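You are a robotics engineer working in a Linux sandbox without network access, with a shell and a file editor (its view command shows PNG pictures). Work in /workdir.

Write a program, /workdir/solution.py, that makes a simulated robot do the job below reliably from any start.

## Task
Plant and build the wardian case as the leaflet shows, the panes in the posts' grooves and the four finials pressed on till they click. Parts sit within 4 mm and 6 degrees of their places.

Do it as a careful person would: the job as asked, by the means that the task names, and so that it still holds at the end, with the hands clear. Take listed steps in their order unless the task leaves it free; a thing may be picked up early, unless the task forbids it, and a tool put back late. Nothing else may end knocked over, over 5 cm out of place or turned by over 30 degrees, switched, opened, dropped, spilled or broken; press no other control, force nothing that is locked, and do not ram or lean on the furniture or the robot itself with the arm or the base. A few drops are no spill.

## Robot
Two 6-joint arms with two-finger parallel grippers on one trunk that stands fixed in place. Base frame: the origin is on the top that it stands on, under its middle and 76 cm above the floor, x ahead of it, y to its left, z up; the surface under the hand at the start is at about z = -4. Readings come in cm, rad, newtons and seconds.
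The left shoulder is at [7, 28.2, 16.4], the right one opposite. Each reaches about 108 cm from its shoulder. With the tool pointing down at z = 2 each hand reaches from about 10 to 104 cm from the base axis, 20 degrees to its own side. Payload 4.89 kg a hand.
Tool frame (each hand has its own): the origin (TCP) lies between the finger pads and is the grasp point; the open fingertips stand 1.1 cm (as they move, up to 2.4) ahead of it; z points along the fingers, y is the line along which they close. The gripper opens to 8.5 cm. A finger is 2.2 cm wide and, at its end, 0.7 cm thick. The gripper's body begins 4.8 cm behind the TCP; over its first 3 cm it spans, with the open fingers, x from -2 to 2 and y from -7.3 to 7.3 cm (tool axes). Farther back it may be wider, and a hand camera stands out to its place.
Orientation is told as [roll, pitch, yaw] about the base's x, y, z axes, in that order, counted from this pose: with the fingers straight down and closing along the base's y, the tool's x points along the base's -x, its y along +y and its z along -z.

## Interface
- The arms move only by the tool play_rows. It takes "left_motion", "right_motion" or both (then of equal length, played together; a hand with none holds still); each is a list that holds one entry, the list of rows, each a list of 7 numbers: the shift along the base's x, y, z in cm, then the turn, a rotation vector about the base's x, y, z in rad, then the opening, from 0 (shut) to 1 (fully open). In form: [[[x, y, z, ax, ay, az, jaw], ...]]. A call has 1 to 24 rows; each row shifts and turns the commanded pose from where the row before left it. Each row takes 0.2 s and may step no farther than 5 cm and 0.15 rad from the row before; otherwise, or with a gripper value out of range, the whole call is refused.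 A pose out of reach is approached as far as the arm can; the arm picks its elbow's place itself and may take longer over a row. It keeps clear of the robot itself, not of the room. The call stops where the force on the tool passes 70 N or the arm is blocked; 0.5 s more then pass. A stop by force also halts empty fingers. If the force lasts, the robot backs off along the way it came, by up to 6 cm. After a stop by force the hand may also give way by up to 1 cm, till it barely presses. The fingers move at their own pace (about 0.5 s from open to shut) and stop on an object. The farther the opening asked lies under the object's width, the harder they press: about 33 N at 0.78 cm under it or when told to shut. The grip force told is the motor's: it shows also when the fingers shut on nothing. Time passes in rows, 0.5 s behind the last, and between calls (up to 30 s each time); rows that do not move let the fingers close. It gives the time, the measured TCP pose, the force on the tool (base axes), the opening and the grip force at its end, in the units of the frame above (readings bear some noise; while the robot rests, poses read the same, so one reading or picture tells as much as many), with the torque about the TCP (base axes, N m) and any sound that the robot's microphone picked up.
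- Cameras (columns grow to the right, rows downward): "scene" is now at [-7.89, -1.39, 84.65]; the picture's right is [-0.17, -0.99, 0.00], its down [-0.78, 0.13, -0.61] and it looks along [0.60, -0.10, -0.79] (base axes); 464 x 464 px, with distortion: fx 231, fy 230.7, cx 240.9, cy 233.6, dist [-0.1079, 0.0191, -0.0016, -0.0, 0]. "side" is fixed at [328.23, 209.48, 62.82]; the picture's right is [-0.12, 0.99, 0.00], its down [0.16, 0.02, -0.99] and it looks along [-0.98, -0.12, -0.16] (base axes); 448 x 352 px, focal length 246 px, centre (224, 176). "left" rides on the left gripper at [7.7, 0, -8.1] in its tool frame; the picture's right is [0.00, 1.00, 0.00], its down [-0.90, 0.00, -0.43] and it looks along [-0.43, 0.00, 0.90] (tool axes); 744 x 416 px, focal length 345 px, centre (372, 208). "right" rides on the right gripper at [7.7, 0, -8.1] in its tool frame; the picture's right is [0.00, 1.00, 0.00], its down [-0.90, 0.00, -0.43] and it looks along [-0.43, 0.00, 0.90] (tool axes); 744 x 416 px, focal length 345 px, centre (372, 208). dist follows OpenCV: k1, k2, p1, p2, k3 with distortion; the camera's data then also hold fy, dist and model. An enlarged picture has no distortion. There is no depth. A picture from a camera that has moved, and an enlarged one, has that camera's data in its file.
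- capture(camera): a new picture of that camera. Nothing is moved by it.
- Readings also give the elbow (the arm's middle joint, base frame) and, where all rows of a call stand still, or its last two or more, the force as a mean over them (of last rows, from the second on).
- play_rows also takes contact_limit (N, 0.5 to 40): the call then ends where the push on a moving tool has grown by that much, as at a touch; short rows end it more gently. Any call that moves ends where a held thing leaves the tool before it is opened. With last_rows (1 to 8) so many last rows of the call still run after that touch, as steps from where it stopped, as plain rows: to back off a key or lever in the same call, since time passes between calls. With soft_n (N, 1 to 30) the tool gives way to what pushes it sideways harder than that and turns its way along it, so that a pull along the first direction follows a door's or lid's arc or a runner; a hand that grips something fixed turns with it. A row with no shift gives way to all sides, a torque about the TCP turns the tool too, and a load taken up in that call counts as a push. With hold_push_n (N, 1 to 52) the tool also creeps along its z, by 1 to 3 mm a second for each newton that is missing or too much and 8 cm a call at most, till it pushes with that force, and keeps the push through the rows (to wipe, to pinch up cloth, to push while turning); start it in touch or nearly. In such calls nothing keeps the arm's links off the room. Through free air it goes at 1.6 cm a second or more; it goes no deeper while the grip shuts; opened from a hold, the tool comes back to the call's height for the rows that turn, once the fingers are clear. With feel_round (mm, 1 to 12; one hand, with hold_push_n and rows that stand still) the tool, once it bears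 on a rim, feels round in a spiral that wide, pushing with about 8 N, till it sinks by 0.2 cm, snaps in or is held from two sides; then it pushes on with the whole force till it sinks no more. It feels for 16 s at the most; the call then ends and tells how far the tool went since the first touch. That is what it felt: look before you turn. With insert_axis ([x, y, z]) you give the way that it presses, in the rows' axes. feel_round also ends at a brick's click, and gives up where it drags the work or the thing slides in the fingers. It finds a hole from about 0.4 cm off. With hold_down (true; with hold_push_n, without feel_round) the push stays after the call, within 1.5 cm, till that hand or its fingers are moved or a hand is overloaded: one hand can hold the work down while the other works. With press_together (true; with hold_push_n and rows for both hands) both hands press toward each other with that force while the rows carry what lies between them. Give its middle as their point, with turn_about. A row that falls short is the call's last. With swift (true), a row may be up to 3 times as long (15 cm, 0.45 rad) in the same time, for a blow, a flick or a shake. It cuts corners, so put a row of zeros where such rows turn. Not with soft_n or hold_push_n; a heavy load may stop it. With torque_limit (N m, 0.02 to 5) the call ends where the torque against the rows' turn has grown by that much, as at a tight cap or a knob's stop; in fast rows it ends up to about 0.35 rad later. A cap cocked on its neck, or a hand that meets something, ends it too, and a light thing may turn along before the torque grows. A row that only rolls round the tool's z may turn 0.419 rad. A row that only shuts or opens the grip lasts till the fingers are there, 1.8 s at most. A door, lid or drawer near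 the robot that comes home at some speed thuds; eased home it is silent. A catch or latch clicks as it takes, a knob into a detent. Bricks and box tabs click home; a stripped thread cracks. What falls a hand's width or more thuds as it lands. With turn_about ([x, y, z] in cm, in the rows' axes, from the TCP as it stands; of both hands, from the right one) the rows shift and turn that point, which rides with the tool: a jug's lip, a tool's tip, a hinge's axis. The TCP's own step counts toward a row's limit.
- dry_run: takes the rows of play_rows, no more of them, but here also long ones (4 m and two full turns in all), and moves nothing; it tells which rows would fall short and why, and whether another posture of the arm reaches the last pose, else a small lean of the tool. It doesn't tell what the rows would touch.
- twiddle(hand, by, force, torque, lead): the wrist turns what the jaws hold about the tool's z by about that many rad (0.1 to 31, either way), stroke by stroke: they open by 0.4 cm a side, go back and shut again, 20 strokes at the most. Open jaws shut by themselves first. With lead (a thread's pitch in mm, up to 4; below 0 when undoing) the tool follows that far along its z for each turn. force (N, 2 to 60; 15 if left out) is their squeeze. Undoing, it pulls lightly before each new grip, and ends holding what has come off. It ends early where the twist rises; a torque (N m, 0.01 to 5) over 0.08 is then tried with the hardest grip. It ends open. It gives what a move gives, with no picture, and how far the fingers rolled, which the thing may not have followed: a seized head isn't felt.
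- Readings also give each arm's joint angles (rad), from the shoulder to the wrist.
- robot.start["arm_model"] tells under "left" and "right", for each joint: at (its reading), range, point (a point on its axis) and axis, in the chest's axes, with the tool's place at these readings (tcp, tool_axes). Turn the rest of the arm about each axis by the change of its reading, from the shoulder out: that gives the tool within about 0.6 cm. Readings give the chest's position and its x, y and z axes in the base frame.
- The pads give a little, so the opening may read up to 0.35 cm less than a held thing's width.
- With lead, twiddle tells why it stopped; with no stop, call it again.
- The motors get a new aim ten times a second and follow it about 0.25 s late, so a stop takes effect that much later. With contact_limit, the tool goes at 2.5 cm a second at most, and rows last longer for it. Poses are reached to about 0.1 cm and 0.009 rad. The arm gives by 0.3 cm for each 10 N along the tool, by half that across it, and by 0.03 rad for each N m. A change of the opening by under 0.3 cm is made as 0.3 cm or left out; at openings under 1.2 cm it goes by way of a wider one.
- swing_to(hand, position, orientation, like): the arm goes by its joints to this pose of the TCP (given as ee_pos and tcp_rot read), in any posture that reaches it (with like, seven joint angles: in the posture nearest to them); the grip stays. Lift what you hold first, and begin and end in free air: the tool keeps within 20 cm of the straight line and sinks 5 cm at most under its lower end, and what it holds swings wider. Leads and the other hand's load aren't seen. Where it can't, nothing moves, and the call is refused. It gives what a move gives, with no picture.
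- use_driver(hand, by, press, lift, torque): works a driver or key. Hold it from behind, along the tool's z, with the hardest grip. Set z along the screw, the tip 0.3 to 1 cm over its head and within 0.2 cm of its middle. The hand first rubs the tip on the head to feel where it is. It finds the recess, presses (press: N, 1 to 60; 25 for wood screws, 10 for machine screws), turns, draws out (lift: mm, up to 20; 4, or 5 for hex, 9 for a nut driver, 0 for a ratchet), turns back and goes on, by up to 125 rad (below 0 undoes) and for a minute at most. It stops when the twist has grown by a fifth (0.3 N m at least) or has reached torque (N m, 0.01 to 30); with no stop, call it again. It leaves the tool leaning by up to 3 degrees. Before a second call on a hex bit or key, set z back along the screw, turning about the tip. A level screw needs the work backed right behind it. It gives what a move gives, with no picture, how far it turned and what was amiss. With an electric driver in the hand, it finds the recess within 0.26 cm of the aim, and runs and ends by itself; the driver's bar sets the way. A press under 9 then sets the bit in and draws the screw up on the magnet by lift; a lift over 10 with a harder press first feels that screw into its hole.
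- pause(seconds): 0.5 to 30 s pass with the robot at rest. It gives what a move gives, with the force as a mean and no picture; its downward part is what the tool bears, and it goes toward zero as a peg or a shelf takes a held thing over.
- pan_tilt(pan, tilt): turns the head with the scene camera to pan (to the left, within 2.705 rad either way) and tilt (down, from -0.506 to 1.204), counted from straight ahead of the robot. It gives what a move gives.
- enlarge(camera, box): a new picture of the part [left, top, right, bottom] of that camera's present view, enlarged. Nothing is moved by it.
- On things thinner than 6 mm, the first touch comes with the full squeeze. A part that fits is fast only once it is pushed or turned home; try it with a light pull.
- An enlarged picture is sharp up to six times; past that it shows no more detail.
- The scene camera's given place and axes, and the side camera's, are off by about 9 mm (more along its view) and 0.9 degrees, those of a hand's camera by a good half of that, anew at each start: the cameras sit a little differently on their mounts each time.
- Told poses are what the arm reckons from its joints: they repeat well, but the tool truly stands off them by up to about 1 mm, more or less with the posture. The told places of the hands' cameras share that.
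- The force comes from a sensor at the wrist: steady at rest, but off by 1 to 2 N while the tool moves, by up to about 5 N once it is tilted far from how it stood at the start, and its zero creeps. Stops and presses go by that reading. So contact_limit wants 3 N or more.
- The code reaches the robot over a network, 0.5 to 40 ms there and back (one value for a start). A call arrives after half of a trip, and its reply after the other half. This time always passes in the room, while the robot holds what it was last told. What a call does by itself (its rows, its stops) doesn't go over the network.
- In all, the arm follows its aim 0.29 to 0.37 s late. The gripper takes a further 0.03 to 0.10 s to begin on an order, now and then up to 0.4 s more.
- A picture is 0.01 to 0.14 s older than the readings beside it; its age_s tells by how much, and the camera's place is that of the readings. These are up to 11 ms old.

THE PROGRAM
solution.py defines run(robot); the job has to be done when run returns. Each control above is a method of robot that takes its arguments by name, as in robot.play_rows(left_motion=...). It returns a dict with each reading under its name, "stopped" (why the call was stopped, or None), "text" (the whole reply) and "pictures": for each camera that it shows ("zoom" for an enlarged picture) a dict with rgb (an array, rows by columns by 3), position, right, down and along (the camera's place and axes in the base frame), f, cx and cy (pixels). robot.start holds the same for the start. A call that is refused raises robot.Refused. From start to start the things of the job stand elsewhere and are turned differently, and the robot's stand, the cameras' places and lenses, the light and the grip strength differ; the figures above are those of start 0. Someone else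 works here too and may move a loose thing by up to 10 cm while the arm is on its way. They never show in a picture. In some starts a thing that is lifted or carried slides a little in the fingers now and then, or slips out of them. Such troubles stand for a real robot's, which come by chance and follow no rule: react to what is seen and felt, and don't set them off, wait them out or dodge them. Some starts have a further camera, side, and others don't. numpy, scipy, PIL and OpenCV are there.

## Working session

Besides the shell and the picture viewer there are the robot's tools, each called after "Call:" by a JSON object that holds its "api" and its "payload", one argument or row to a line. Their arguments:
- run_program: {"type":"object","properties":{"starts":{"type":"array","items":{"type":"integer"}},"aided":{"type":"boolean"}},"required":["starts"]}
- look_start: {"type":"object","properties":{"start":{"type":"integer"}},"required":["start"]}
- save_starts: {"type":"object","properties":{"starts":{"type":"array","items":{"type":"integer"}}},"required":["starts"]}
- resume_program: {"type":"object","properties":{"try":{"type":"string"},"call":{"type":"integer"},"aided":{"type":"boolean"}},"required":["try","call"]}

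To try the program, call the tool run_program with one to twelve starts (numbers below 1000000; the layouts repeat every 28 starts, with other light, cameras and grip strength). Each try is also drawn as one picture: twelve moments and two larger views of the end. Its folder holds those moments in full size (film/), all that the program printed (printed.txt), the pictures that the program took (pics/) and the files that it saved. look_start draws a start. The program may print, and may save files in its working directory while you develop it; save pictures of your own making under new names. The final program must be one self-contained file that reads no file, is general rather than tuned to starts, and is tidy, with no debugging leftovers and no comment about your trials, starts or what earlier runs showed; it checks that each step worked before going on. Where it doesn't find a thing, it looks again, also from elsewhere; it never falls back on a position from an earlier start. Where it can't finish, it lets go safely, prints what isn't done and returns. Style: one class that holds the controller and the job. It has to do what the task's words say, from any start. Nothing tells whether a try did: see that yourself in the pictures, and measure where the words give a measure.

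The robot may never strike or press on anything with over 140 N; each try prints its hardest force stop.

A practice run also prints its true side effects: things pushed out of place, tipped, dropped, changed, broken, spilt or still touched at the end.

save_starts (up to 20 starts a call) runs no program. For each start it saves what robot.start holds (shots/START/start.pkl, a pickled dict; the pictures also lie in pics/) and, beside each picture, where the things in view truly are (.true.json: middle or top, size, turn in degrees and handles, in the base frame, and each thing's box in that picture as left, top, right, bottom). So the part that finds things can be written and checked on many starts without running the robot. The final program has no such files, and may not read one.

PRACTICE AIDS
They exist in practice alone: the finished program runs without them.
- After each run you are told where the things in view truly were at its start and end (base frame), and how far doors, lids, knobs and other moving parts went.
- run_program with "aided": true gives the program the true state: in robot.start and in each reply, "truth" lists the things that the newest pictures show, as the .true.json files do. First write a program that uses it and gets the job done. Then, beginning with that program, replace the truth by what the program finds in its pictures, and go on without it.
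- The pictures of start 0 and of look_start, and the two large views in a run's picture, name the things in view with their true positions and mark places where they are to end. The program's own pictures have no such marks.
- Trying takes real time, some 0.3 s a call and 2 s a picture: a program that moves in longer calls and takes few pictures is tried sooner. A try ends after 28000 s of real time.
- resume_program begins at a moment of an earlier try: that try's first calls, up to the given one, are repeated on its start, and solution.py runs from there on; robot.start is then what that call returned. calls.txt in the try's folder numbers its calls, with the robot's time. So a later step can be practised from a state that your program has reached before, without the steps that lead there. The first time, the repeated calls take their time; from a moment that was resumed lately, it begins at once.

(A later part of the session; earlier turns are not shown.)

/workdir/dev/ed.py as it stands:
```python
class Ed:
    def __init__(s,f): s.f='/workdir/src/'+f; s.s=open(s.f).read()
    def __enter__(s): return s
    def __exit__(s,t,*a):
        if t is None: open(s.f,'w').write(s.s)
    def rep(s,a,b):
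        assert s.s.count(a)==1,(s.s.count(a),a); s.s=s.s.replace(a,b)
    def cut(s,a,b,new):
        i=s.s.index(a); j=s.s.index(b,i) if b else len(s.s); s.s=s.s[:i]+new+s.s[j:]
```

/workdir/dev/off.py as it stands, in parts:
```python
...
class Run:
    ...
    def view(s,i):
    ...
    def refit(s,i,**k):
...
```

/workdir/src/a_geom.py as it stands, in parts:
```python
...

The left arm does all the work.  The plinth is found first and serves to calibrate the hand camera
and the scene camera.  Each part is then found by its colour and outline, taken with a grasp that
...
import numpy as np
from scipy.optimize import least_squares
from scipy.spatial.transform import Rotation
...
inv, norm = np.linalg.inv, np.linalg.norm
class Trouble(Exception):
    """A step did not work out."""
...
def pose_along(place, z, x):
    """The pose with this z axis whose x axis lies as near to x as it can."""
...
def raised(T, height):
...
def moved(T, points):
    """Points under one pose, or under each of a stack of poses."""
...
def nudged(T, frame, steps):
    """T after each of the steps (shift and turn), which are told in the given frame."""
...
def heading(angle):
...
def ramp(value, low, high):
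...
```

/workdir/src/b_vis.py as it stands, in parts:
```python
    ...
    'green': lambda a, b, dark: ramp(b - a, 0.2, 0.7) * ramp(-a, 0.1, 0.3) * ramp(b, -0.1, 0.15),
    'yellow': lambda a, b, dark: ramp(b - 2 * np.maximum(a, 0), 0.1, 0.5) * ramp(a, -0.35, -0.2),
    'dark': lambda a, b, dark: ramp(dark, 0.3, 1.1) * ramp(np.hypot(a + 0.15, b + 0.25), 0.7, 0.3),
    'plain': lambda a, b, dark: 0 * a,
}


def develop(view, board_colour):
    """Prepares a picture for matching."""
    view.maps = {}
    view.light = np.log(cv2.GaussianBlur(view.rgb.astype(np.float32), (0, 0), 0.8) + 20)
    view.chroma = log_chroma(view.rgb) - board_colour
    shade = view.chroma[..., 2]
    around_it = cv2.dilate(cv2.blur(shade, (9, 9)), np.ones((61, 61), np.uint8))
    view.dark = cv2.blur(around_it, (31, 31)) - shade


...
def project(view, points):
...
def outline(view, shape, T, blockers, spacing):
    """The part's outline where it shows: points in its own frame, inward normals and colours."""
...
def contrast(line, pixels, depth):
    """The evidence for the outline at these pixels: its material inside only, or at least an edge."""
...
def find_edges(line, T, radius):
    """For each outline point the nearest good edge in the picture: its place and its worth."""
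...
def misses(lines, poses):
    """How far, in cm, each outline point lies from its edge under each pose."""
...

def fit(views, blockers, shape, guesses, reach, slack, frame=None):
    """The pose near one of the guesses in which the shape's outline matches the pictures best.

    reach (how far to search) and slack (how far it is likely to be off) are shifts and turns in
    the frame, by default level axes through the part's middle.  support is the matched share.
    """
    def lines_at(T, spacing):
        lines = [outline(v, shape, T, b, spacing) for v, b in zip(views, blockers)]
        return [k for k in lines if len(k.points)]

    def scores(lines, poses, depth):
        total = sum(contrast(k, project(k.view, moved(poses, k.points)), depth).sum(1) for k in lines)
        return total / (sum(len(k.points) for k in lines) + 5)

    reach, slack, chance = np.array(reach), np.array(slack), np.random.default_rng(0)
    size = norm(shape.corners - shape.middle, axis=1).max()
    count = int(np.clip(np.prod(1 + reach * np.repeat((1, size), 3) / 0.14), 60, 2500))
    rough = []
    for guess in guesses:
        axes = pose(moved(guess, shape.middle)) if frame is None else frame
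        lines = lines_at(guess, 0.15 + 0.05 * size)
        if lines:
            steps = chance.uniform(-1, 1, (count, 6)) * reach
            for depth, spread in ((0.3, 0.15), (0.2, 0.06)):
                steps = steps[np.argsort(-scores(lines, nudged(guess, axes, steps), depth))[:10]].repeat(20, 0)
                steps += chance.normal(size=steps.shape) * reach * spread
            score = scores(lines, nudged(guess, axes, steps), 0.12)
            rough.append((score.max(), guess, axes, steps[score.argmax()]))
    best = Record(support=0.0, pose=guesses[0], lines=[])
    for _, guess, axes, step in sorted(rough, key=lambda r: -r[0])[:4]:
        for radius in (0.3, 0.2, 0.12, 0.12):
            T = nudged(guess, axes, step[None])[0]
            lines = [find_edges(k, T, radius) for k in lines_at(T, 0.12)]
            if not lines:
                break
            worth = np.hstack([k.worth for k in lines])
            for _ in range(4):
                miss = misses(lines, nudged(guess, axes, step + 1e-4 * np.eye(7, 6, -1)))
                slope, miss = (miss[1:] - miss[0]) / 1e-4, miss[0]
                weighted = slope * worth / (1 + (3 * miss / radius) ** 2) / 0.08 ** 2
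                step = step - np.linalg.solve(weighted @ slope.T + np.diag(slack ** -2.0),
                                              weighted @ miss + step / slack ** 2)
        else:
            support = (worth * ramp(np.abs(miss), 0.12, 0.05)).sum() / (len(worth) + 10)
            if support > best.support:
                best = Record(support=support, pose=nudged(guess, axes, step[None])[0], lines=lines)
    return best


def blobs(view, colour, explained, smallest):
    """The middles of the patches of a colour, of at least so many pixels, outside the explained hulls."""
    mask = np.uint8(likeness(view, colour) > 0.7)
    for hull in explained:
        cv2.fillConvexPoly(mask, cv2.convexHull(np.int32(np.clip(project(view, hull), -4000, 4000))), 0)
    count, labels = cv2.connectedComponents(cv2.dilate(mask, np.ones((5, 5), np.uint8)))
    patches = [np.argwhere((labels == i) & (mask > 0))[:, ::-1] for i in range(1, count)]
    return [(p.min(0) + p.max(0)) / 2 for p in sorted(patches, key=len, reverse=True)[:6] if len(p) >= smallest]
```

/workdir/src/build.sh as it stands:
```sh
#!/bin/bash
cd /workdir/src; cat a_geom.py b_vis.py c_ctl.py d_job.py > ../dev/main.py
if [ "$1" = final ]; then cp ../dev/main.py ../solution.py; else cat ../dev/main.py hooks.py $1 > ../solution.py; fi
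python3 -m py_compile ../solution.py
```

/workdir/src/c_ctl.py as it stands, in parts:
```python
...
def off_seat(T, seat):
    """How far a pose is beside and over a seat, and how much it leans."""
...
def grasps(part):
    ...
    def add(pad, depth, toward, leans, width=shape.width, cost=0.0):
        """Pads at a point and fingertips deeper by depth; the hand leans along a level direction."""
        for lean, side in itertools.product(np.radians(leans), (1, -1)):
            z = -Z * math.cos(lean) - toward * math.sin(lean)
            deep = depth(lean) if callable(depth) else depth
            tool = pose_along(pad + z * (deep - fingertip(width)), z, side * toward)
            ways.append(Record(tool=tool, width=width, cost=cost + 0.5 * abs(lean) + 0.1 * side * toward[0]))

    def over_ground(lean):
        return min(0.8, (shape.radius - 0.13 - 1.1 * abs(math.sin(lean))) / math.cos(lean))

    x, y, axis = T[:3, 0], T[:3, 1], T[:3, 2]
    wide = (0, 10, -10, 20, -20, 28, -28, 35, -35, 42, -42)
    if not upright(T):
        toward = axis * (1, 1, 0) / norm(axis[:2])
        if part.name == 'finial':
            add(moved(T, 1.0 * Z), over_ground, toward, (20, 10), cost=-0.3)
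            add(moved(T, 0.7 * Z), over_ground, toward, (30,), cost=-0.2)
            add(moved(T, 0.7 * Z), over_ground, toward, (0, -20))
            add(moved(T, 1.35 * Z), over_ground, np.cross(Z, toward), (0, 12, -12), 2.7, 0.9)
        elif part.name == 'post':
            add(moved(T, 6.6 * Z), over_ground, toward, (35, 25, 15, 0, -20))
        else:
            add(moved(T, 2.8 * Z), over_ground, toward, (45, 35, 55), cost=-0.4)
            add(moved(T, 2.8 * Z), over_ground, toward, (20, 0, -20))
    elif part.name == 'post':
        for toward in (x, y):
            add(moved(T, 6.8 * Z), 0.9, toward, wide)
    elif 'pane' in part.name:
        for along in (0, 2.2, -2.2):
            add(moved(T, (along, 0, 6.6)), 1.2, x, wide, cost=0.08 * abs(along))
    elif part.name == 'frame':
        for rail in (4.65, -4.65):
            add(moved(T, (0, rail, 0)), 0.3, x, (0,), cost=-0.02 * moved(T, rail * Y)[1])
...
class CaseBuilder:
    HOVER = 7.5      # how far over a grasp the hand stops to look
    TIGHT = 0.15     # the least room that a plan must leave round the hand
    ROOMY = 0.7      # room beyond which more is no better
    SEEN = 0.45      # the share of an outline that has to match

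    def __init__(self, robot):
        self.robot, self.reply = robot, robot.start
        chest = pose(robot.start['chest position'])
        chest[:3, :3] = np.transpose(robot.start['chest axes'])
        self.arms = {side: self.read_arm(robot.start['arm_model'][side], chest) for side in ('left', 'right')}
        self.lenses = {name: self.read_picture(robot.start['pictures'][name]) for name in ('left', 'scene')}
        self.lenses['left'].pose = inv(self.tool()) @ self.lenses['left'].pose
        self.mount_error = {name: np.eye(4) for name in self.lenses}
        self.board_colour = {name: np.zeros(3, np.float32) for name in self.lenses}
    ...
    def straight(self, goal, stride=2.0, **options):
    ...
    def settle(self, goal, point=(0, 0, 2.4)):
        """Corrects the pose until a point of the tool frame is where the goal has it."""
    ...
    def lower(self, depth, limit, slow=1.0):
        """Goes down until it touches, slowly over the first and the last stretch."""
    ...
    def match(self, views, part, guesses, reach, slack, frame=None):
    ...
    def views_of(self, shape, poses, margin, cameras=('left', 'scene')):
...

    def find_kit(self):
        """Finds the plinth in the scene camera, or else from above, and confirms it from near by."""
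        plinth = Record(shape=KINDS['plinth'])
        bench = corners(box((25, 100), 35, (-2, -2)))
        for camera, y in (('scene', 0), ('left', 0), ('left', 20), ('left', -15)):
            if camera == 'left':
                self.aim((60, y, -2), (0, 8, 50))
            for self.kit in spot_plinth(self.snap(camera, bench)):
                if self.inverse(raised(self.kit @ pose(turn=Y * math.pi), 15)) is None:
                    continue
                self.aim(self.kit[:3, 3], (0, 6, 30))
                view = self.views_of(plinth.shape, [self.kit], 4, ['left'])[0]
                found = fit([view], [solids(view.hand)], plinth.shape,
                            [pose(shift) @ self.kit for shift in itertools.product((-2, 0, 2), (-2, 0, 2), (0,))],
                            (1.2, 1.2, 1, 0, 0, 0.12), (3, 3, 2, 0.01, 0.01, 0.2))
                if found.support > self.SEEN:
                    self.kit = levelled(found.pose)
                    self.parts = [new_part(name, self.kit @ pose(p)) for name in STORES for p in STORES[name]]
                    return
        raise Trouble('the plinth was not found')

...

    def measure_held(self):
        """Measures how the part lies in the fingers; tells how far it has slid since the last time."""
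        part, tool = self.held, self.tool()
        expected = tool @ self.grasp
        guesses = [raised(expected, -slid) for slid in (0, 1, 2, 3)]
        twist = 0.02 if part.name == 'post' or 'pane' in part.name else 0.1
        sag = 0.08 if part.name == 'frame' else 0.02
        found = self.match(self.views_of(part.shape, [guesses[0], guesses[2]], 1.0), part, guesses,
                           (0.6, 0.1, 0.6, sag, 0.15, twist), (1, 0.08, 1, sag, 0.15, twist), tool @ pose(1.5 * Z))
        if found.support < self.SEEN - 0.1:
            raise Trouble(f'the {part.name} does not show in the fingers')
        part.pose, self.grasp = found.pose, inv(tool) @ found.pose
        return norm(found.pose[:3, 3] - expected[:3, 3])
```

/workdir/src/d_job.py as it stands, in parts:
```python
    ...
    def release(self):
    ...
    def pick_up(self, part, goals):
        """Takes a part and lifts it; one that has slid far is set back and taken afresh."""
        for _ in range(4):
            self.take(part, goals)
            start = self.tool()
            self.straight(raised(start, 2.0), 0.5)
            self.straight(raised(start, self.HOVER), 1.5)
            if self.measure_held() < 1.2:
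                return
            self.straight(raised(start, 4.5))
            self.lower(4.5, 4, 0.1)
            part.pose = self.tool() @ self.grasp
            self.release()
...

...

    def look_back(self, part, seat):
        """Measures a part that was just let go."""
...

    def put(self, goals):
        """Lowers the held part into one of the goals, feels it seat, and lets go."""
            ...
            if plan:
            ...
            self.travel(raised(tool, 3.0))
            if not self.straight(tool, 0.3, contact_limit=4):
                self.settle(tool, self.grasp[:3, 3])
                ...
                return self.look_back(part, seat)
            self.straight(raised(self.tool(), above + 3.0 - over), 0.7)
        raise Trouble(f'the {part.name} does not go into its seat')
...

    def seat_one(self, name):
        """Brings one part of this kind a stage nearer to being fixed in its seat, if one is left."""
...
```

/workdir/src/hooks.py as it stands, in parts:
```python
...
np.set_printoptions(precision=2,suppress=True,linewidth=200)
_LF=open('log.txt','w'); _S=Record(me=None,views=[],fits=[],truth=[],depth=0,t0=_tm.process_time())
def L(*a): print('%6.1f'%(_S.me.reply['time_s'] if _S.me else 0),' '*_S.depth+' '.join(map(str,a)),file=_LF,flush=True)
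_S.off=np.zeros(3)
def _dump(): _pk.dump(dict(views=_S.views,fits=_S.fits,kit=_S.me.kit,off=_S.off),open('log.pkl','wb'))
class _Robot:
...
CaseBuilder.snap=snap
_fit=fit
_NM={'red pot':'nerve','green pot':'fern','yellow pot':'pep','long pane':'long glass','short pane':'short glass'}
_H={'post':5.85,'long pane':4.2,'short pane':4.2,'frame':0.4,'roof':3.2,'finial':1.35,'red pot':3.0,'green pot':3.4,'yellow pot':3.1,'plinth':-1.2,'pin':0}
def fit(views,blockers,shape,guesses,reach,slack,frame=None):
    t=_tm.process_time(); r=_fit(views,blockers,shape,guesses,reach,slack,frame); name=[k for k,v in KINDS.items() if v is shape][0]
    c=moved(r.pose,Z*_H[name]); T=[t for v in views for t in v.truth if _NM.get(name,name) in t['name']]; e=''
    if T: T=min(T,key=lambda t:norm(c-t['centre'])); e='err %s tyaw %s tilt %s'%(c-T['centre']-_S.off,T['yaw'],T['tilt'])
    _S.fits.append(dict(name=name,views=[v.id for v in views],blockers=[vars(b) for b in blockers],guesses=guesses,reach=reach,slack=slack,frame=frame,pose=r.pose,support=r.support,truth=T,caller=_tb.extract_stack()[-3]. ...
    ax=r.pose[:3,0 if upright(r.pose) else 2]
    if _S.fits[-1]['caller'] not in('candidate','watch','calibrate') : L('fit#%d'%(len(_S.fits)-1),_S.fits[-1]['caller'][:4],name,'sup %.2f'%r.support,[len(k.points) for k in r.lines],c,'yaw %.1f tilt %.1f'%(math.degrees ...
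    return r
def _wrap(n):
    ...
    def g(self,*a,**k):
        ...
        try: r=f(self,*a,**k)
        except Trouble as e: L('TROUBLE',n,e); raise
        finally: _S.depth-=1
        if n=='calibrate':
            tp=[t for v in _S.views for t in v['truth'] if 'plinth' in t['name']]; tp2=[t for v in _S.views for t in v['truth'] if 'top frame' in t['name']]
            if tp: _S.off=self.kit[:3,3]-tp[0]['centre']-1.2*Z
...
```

```bash
cd /workdir/dev && python3 - <<'E'
from ed import Ed
with Ed('c_ctl.py') as e:
    e.rep('''the hand leans along a level direction."""
''','''the hand leans toward a direction."""
        toward = heading(math.atan2(toward[1], toward[0]))
''')
    e.rep('''        toward = axis * (1, 1, 0) / norm(axis[:2])
''','')
    e.cut("        if part.name == 'finial':\n            add(","    elif part.name == 'post':\n        for toward",'''        if part.name == 'finial':
            add(moved(T, 1.0 * Z), over_ground, axis, (20, 10), cost=-0.3)
            add(moved(T, 0.7 * Z), over_ground, axis, (30,), cost=-0.2)
            add(moved(T, 0.7 * Z), over_ground, axis, (0, -20))
            add(moved(T, 1.35 * Z), over_ground, np.cross(Z, axis), (0, 12, -12), 2.7, 0.9)
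        elif part.name == 'post':
            add(moved(T, 6.6 * Z), over_ground, axis, (35, 25, 15, 0, -20))
        else:
            add(moved(T, 2.75 * Z), over_ground, axis, (45, 35, 55), cost=-0.4)
            add(moved(T, 2.75 * Z), over_ground, axis, (20, 0, -20))
''')
    e.cut("    def measure_held(",None,'''    def verify(self, part, cameras, guesses, reach, slack, frame=None):
        """The part's pose: the first guess, unless another pose fits new pictures clearly better."""
        views = self.views_of(part.shape, guesses[:3], 1.0, cameras)
        still = self.match(views, part, guesses[:1], np.zeros(6), (0.04, 0.04, 0.04, 0.003, 0.003, 0.006))
        free = self.match(views, part, guesses, reach, slack, frame)
        if max(still.support, free.support) < self.SEEN - 0.1:
            raise Trouble(f'the {part.name} does not show where it should be')
        return free.pose if free.support > still.support + self.BETTER else guesses[0]

    def measure_held(self, cameras=('left', 'scene')):
        """Measures how the part lies in the fingers; tells how far it has slid since the last time."""
        part, tool = self.held, self.tool()
        expected = tool @ self.grasp
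        closing = tool[:3, 1]
        pads = pose_along(moved(tool, 1.5 * Z), Z, np.cross(closing, Z))
        twist = 0.01 if part.name == 'post' or 'pane' in part.name else 0.08
        sag = 0.08 if part.name == 'frame' else 0.01
        part.pose = self.verify(part, cameras, [raised(expected, -slid) for slid in (0, 1, 2, 3)],
                                (0.3, 0.05, 0.6, sag, 0.15, twist), (0.2, 0.05, 1, sag, 0.08, twist), pads)
        self.grasp = inv(tool) @ part.pose
        return norm(part.pose[:3, 3] - expected[:3, 3])
''')
    e.rep("    SEEN = 0.45      # the share of an outline that has to match\n","    SEEN = 0.45      # the share of an outline that has to match\n    BETTER = 0.06    # how much more of it has to match before a part counts as having shifted\n")
with Ed('b_vis.py') as e:
    e.rep("ramp(b - 2 * np.maximum(a, 0), 0.1, 0.5)","ramp(b - np.maximum(a, 0), 0.1, 0.5)")
    e.cut("def fit(","def blobs(",'''def fit(views, blockers, shape, guesses, reach, slack, frame=None):
    """The pose near one of the guesses in which the shape's outline matches the pictures best.

    reach (how far to search) and slack (how far it is likely to be off) are shifts and turns in
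    the frame, by default level axes through the part's middle.  support is the matched share.
    """
    def lines_at(T, spacing):
        lines = [outline(v, shape, T, b, spacing) for v, b in zip(views, blockers)]
        return [k for k in lines if len(k.points)]

    def search(guess, axes):
        lines, chance = lines_at(guess, 0.15 + 0.05 * size), np.random.default_rng(0)
        count = int(np.clip(np.prod(1 + reach * np.repeat((1, size), 3) / 0.14), 60, 2500))
        steps = chance.uniform(-1, 1, (count, 6)) * reach
        for depth, spread in ((0.3, 0.15), (0.2, 0.06), (0.12, 0)):
            poses = nudged(guess, axes, steps)
            score = sum(contrast(k, project(k.view, moved(poses, k.points)), depth).sum(1) for k in lines)
            score = score / (sum(len(k.points) for k in lines) + 5) - 0.01 * ((steps / slack) ** 2).sum(1)
            steps = steps[np.argsort(-score)[:10]].repeat(20, 0)
            steps += chance.normal(size=steps.shape) * reach * spread
        return score.max(), guess, axes, steps[0]

    def refine(guess, axes, step, radii):
        """Draws the outline onto the edges; each picture may also be shifted a little as a whole."""
        for radius in radii:
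            T = nudged(guess, axes, step[None])[0]
            lines = [find_edges(k, T, radius) for k in lines_at(T, 0.12)]
            if not lines:
                return Record(support=0.0, pose=guess, lines=[])
            worth, shifts = np.hstack([k.worth for k in lines]), block_diag(*(k.normals.T for k in lines))
            spread = np.r_[slack, np.repeat([DRIFT[k.view.camera] for k in lines], 2)]
            state = np.r_[step, np.zeros(len(shifts))]
            for _ in range(4):
                miss = misses(lines, nudged(guess, axes, state[:6] + 1e-4 * np.eye(7, 6, -1)))
                slope, miss = np.vstack([(miss[1:] - miss[0]) / 1e-4, shifts]), miss[0] + state[6:] @ shifts
                weighted = slope * worth / (1 + (3 * miss / radius) ** 2) / 0.12 ** 2
                state -= np.linalg.solve(weighted @ slope.T + np.diag(spread ** -2.0),
                                         weighted @ miss + state / spread ** 2)
            step = state[:6]
        support = (worth * ramp(np.abs(miss), 0.12, 0.05)).sum() / (len(worth) + 10)
        return Record(support=support - 0.004 * ((state / spread) ** 2).sum(), lines=lines,
                      pose=nudged(guess, axes, step[None])[0])

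    reach, slack = np.array(reach), np.array(slack)
    size = norm(shape.corners - shape.middle, axis=1).max()
    starts = [(T, pose(moved(T, shape.middle)) if frame is None else frame) for T in guesses]
    rough = sorted((search(*start) for start in starts if reach.any()), key=lambda r: -r[0])[:4]
    fits = [refine(*starts[0], np.zeros(6), (0.15, 0.12))] + [refine(*r[1:], (0.3, 0.2, 0.12, 0.12)) for r in rough]
    return max(fits, key=lambda found: found.support)


''')
    e.rep("def develop(","# How far, in cm, a part may appear out of place in each camera in spite of the calibration.\nDRIFT = {'left': 0.02, 'scene': 0.06}\n\n\ndef develop(")
    e.rep("    'plain': lambda a, b, dark: 0 * a,\n}\n\n\n","    'plain': lambda a, b, dark: 0 * a,\n}\n\n")
with Ed('a_geom.py') as e:
    e.rep("from scipy.optimize","from scipy.linalg import block_diag\nfrom scipy.optimize")
with Ed('d_job.py') as e:
    e.rep("if self.measure_held() < 1.2:","if self.measure_held(['left']) < 1.2:")
    e.cut("    def look_back(","    def put(","")
    e.cut("            if not self.straight(tool, 0.3, contact_limit=4):","            self.straight(raised(self.tool(), above + 3.0 - over)",'''            touched = self.straight(tool, 0.3, contact_limit=4)
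            if not touched:
                self.settle(tool, self.grasp[:3, 3])
                touched = self.lower(above + 0.4, 6, 1.5)
            if not touched or abs(off_seat(self.tool() @ self.grasp, seat)[1]) > 0.25:
                self.measure_held()
            beside, over, _ = off_seat(self.tool() @ self.grasp, seat)
            if beside < 0.4 and over < max(0.35, 0.45 * (above - 0.5)):
                self.release()
                part.pose = self.verify(part, ('left', 'scene'), [seat], (0.4, 0.4, 0.5, 0.08, 0.08, 0.03),
                                        (0.15, 0.15, 0.3, 0.03, 0.03, 0.03), seat)
                return
''')
with Ed('hooks.py') as e:
    e.rep("caller=_tb.extract_stack()[-3].name))","caller=_caller()))")
    e.rep("_fit=fit\n","""_fit=fit
def _caller():
    n=[f.name for f in _tb.extract_stack() if f.name not in('g','fit','match','_caller')]
    return n[-1] if n[-1]!='verify' else ('look' if n[-2]=='put' else 'lift' if n[-3]=='pick_up' else 'held')
""")
    e.rep("_S.fits[-1]['caller'][:4],name,","_S.fits[-1]['caller'][:4]+('' if np.any(reach) else '0'),name,")
    e.rep("except Trouble as e: L('TROUBLE',n,e); raise","""except Trouble as e:
            if not hasattr(e,'seen'):
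                L('TROUBLE',n,e); e.seen=1; _S.states.append(dict(kit=self.kit,parts=[(p.name,p.pose,p.seated,p is self.held) for p in self.parts],grasp=self.grasp,opening=self.opening,reply={k:v for k,v in self.reply.items() if k.startswith(('left_','right_'))}))
            raise""")
    e.rep("fits=[],truth=[]","fits=[],states=[],truth=[]")
    e.rep("kit=_S.me.kit,off","states=_S.states,kit=_S.me.kit,off")
E
../src/build.sh; python3 - <<'E'
from off import *
R=Run('017_start3')
for i in (51,52,53,55,65,98,104,110):
    f=R.fits[i]; s=R.refit(i,guesses=f['guesses'][:1],reach=np.zeros(6),slack=(0.04, 0.04, 0.04, 0.003, 0.003, 0.006),frame=None)
    F=f['frame']; r=R.refit(i,reach=(.3,.05,.6,.01,.15,.02),slack=(.2,.05,1,.01,.08,.02),frame=pose_along(F[:3,3],Z,np.cross(F[:3,1],Z)))
    print(i,f['name'],'still %.2f free %.2f'%(s.support,r.support),r.pose[:3,3]-f['guesses'][0][:3,3],r.pose[:3,2])
E
```

```text
51 red pot still 0.48 free 0.68 [-0.05 -0.02 -0.28] [0.01 0.01 1.  ]
52 red pot still 0.70 free 0.71 [ 0.06  0.02 -0.07] [-0.    0.01  1.  ]
53 red pot still 0.59 free 0.63 [-0.29 -0.    0.16] [ 0.04 -0.    1.  ]
55 red pot still 0.51 free 0.60 [-0.15  0.09  0.25] [-0.01  0.    1.  ]
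65 yellow pot still 0.59 free 0.59 [-0.01  0.03  0.01] [-0. -0.  1.]
98 yellow pot still 0.61 free 0.62 [-0.01  0.02 -0.04] [0. 0. 1.]
104 post still 0.55 free 0.56 [0.05 0.07 0.08] [-0.01  0.    1.  ]
110 post still 0.59 free 0.59 [0.05 0.08 0.03] [-0. -0.  1.]
```

Call:
{"api": "run_program", "payload": {
  "starts": [3,4],
  "aided": true
}}

```text
start 3: the program ran to its end; ended at 1332 s after 505 calls; force stops 0; side effects: none; picture: runs/018_start3/film.png
truly, at the start (base frame, cm): potted nerve plant middle [38.2, -11.5, 0.2], turned -99.0 degrees; potted fern middle [49.7, 1.5, 0.6], turned 80.0 degrees; potted peperomia middle [19.3, 8.5, -0.9], turned -153.0 degrees; corner post middle [97.0, 9.0, 3.1], turned 180.0 degrees; corner post middle [90.8, 9.0, 3.1], turned 180.0 degrees; corner post middle [84.6, 9.0, 3.1], turned 180.0 degrees; corner post middle [78.4, 9.0, 3.1], turned 180.0 degrees; long glass pane middle [94.3, 0.7, 1.4], turned 180.0 degrees; short glass pane middle [80.3, -7.3, 1.4], turned 180.0 degrees; short glass pane middle [80.3, 0.7, 1.4], turned 180.0 degrees; top frame middle [62.5, -12.6, -1.2], turned 180.0 degrees; glazed roof middle [40.2, -1.1, 0.4], turned -109.0 degrees; brass finial middle [52.8, -14.1, -2.0], turned 110.0 degrees; brass finial middle [51.6, 12.4, -2.0], turned 63.0 degrees; brass finial middle [54.8, 15.8, -3.2], turned -124.0 degrees; brass finial middle [36.9, 15.7, -3.3], turned 50.0 degrees
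truly, at the end (base frame, cm): potted nerve plant middle [66.1, 3.2, 1.6], turned -123.0 degrees; potted fern middle [62.6, 3.2, 2.0], turned 79.0 degrees; potted peperomia middle [58.9, 3.3, 1.7], turned -147.0 degrees; corner post middle [55.9, 7.8, 4.1], turned 180.0 degrees; corner post middle [55.9, -1.4, 4.1], turned 180.0 degrees; corner post middle [69.1, 7.9, 4.1], turned -180.0 degrees; corner post middle [69.1, -1.4, 4.1], turned 180.0 degrees; long glass pane middle [62.6, 7.8, 3.8], turned -180.0 degrees; short glass pane middle [69.2, 3.2, 3.8], turned -90.0 degrees; short glass pane middle [80.2, 5.1, -1.1], turned -180.0 degrees; top frame middle [62.5, -12.6, -1.2], turned -180.0 degrees; glazed roof middle [40.2, -1.1, 0.4], turned -109.0 degrees; brass finial middle [52.7, -14.1, -2.1], turned 150.0 degrees; brass finial middle [51.8, 12.3, -2.1], turned -13.0 degrees; brass finial middle [54.8, 15.8, -3.2], turned -124.0 degrees; brass finial middle [36.9, 15.7, -3.3], turned 50.0 degrees
looking again: there is no room to set the short pane down
looking again: there is no room to take the short pane
looking again: no short pane was found
looking again: no short pane was found
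looking again: no short pane was found
looking again: no short pane was found
stopped: no short pane was found; not done: short pane, frame, finial, roof

start 4: the program ran to its end; ended at 908 s after 383 calls; force stops 0; side effects: none; picture: runs/018_start4/film.png
truly, at the start (base frame, cm): potted nerve plant middle [48.4, -9.1, 0.2], turned 50.0 degrees; potted fern middle [23.7, 4.0, 0.6], turned -94.0 degrees; potted peperomia middle [69.8, 15.8, -0.9], turned 174.0 degrees; corner post middle [97.0, 9.0, 3.1], turned 180.0 degrees; corner post middle [90.8, 9.0, 3.1], turned 180.0 degrees; corner post middle [84.6, 9.0, 3.1], turned 180.0 degrees; corner post middle [78.4, 9.0, 3.1], turned 180.0 degrees; long glass pane middle [94.3, -7.3, 1.4], turned 180.0 degrees; long glass pane middle [94.3, 0.7, 1.4], turned 180.0 degrees; short glass pane middle [80.3, -7.3, 1.4], turned 180.0 degrees; short glass pane middle [80.3, 0.7, 1.4], turned 180.0 degrees; top frame middle [62.5, -12.6, -1.2], turned 180.0 degrees; glazed roof middle [35.2, -4.7, 0.4], turned 0.0 degrees; brass finial middle [72.9, -12.7, -2.1], turned 142.0 degrees; brass finial middle [47.7, 12.2, -2.1], turned 102.0 degrees; brass finial middle [51.3, 9.4, -2.1], turned -3.0 degrees
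truly, at the end (base frame, cm): potted nerve plant middle [66.2, 3.2, 1.6], turned 46.0 degrees; potted fern middle [62.6, 3.2, 2.0], turned -88.0 degrees; potted peperomia middle [59.0, 3.2, 1.7], turned -179.0 degrees; corner post middle [55.9, 7.8, 4.1], turned 179.0 degrees; corner post middle [55.9, -1.4, 4.1], turned -179.0 degrees; corner post middle [69.1, 7.8, 4.1], turned -179.0 degrees; corner post middle [69.1, -1.4, 4.1], turned 180.0 degrees; long glass pane middle [62.5, 7.7, 3.8], turned -180.0 degrees; long glass pane middle [62.5, -1.3, 3.8], turned -180.0 degrees; short glass pane middle [80.3, -7.3, 1.4], turned -180.0 degrees; short glass pane middle [55.9, 3.1, 3.8], turned 91.0 degrees; top frame middle [62.5, -12.6, -1.2], turned -180.0 degrees; glazed roof middle [35.2, -4.7, 0.4], turned 0.0 degrees; brass finial middle [72.9, -12.7, -2.1], turned 142.0 degrees; brass finial middle [47.7, 12.2, -2.1], turned 102.0 degrees; brass finial middle [51.3, 9.4, -2.1], turned -3.0 degrees
looking again: there is no room to set the short pane down
looking again: there is no room to take the short pane
looking again: there is no room to take the short pane
looking again: there is no room to take the short pane
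looking again: there is no room to take the short pane
looking again: there is no room to take the short pane
stopped: there is no room to take the short pane; not done: short pane, frame, finial, roof
```

```bash
cd /workdir && cat > dev/lg.py <<'E'
import sys,re
# lg.py RUN [t0 t1] [q]: compact log; q = only the noteworthy lines
r=sys.argv[1]; a=[x for x in sys.argv[2:] if x!='q']; q='q' in sys.argv; t0,t1=(map(float,a) if a else (0,1e9)); prev=None; last=''
for l in open(f'/workdir/runs/{r}/log.txt'):
    try: t=float(l.split()[0])
    except: continue
    if not t0<=t<=t1: continue
    l=re.sub(r'\s+',' ',l.strip()).replace('[ ','[').replace(' ]',']').replace('stopped in ','').replace('(left hand): the force on the tool changed by as much as','touch')
    m=re.match(r'(\S+) fit#(\d+) (\w+) (.*?) sup (\S+) (\[.*?\]) (\[.*?\]) yaw (\S+) tilt (\S+)(?: err (\[.*?\]) tyaw (\S+) tilt (\S+))?',l)
    if m:
        e=max(abs(float(x)) for x in m[10][1:-1].split()) if m[10] else 0
        if m[3].endswith('0'): prev=float(m[5]); continue
        used=prev is None or float(m[5])>prev+0.06
        s=f"{t:.0f} #{m[2]} {m[3]} {m[4]} {'' if prev is None else '%.2f/'%prev}{m[5]} {m[6]}"+(f" {m[7]} yaw {m[8]} tilt {m[9]} err {m[10]} {m[11]} {m[12]}" if used else '')
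        note=(prev is not None and used) or (used and e>0.17) or max(prev or 0,float(m[5]))<0.47; prev=None
        if note or not q: print(s)
    elif 'seat_one' in l and 'TROUBLE' not in l or ' put call' in l or 'make_room call' in l: continue
    elif q and (' tool ' in l or 'touch {}' in l or 'take call' in l or ' kit ' in l or 'find_kit' in l or 'calibrate' in l or 'survey call' in l or 'lacking {}' in l or 'snap' in l or 'click_home call' in l): continue
    else: print(l[:230])
E
python3 dev/lg.py 018_start3 0 1100 q | head -40; echo; python3 dev/lg.py 018_start4 0 760 q | head -40
```

```text
59.7 set_aside call 35 finial
194.4 set_aside call 107 finial
277 #99 held post 0.63/0.74 [133, 115] [69.19 7.69 8.77] yaw 80.4 tilt 1.4 err [0.03 -0.04 0.07] -99.0 1
295 #101 look post 0.78/0.85 [99, 152] [69.18 7.91 4.03] yaw 1.4 tilt 0.2 err [0.02 -0.02 -0.07] -179.0 0
371.3 set_aside call 201 finial
417 #119 loca long pane 0.73 [270] [94.14 -7.32 1.43] yaw -0.0 tilt 2.0 err [-0.21 -0.05 0.03] -180.0 0
428 #123 held long pane 0.73/0.83 [374, 488] [62.48 -1.19 15.86] yaw 80.5 tilt 1.6 err [0.02 -0.02 0.06] -100.0 2
454 #125 look long pane 0.33/0.37 [493]
574.6 TROUBLE put there is no room to set the short pane down
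574.6 back_off call 295
639 #172 loca short pane 0.83 [218] [79.8 0.75 1.44] yaw 0.4 tilt 0.9 err [-0.55 0.02 0.04] 180.0 0
642 #173 loca short pane 0.83 [263] [79.68 0.79 1.44] yaw 0.3 tilt 0.9 err [-0.67 0.05 0.04] 180.0 0
652 #174 loca short pane 0.84 [209] [79.7 0.78 1.44] yaw 1.0 tilt 1.3 err [-0.65 0.04 0.04] 180.0 0
656 #176 lift short pane 0.71/0.79 [271] [79.88 0.75 10.08] yaw 0.7 tilt 3.3 err [-0.58 0.01 1.18] 180.0 1
667 #177 loca short pane 0.85 [387] [79.79 0.78 4.35] yaw 0.2 tilt 4.0 err [-0.47 -0.05 2.95] 180.0 0
677 #178 loca short pane 0.69 [342] [79.73 0.81 4.32] yaw 0.5 tilt 3.3 err [-0.52 -0.02 2.92] 180.0 0
681 #180 lift short pane 0.55/0.77 [335] [79.84 0.81 9.11] yaw 0.1 tilt 4.2 err [-0.42 0.08 0.31] 180.0 1
689.2 TROUBLE take there is no room to take the short pane
689.2 back_off call 353
790.0 parts [('roof', [40.3, -1.1, 0.7]), ('finial', [54.7, 15.6, -3.3]), ('finial', [36.7, 15.9, -3.2]), ('finial', [51.9, 12.7, -2.0]), ('finial', [52.9, -13.8, -2.0])] lacking {'short pane': 1}
790.0 TROUBLE seat_one no short pane was found
790.0 back_off call 383
917.6 parts [('roof', [40.3, -1.1, 0.6]), ('finial', [54.7, 15.6, -3.2]), ('finial', [36.7, 15.9, -3.2]), ('finial', [51.9, 12.7, -2.0]), ('finial', [52.9, -13.8, -2.1])] lacking {'short pane': 1}
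917.6 TROUBLE seat_one no short pane was found
917.6 back_off call 413
1044.5 parts [('roof', [40.2, -1.1, 0.7]), ('finial', [54.7, 15.6, -3.2]), ('finial', [36.7, 15.9, -3.2]), ('finial', [51.9, 12.7, -2.0]), ('finial', [52.9, -13.8, -2.1])] lacking {'short pane': 1}
1044.5 TROUBLE seat_one no short pane was found
1044.5 back_off call 443

61.1 set_aside call 36 finial
194.8 set_aside call 105 finial
371.5 set_aside call 198 finial
417 #113 lift long pane 0.42/0.56 [344] [94.35 0.88 8.66] yaw 0.2 tilt 1.5 err [0.13 0.02 -0.26] -180.0 2
422 #115 held long pane 0.69/0.78 [378, 524] [62.32 -1.25 16.13] yaw -80.3 tilt 0.8 err [0.09 -0.01 0.01] 100.0 1
446 #117 look long pane 0.73/0.91 [257] [62.4 -1.42 3.88] yaw -0.1 tilt 2.1 err [-0.12 -0.18 0.06] 180.0 0
466 #119 loca long pane 0.82 [279] [94.3 -6.99 1.39] yaw -0.2 tilt 3.7 err [0.08 0.25 -0.03] 180.0 0
488 #125 held long pane 0.42/0.49 [365, 68] [63.04 7.86 11.46] yaw 0.3 tilt 7.3 err [0.72 0.1 -0.86] -180.0 2
496 #127 held long pane 0.32/0.71 [351, 524] [62.27 7.38 16.8] yaw 80.1 tilt 8.1 err [-0.15 0.02 -0.02] -100.0 8
506.9 EV 251 row 9 touch w {} [61.64, 7.75, 15.62] F [-0.2, -2.9, 0.2] w 0.29
517 #131 held long pane 0.49/0.75 [268, 487] [62.64 7.87 15.15] yaw 80.4 tilt 2.6 err [0.02 0.02 0.04] -100.0 3
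543 #133 look long pane 0.42/0.45 [331, 50]
565 #135 loca short pane 0.81 [169] [80.7 0.53 1.5] yaw -0.9 tilt 2.8 err [0.48 -0.22 0.08] -180.0 0
577 #137 loca short pane 0.91 [193] [79.89 0.72 1.49] yaw -0.8 tilt 0.4 err [-0.33 -0.03 0.07] -180.0 0
581 #139 lift short pane 0.59/0.85 [169] [80.09 0.59 8.8] yaw -1.5 tilt 2.4 err [-0.14 -0.07 -0.21] 179.0 1
586 #141 held short pane 0.58/0.76 [227, 397] [55.73 3.12 17.88] yaw -89.5 tilt 2.4 err [0.01 0.07 -0.03] 91.0 3
585.6 TROUBLE put there is no room to set the short pane down
585.6 back_off call 293
646.2 TROUBLE seat_one there is no room to take the short pane
646.2 back_off call 311
694.8 TROUBLE seat_one there is no room to take the short pane
694.8 back_off call 325
741.7 TROUBLE seat_one there is no room to take the short pane
741.7 back_off call 339
```

```bash
cd /workdir && python3 dev/lg.py 018_start4 460 545; python3 dev/off.py 018_start4 4 440 l 119 123 125 133 117
```

```text
466 #119 loca long pane 0.82 [279] [94.3 -6.99 1.39] yaw -0.2 tilt 3.7 err [0.08 0.25 -0.03] 180.0 0
467.3 tool [93.57 -7.25 4.75] z [0.58 0.01 -0.82] x [0.82 -0. 0.58] w 0.33 21.0
470 #121 lift long pane 0.73/0.73 [376]
477 #123 held long pane 0.67/0.69 [371, 493]
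485.5 EV 239 row 10 touch {} [61.7, 7.81, 15.64] F [-0.2, -2.6, 1.1] w 0.29
488 #125 held long pane 0.42/0.49 [365, 68] [63.04 7.86 11.46] yaw 0.3 tilt 7.3 err [0.72 0.1 -0.86] -180.0 2
496 #127 held long pane 0.32/0.71 [351, 524] [62.27 7.38 16.8] yaw 80.1 tilt 8.1 err [-0.15 0.02 -0.02] -100.0 8
506.9 EV 251 row 9 touch w {} [61.64, 7.75, 15.62] F [-0.2, -2.9, 0.2] w 0.29
509 #129 held long pane 0.43/0.49 [335, 39]
517 #131 held long pane 0.49/0.75 [268, 487] [62.64 7.87 15.15] yaw 80.4 tilt 2.6 err [0.02 0.02 0.04] -100.0 3
533.4 EV 264 row 24 touch {} [61.87, 7.74, 7.83] F [-0.2, -2.6, 0.8] w 0.29
543 #133 look long pane 0.42/0.45 [331, 50]
542.8 take call 269 short pane
```

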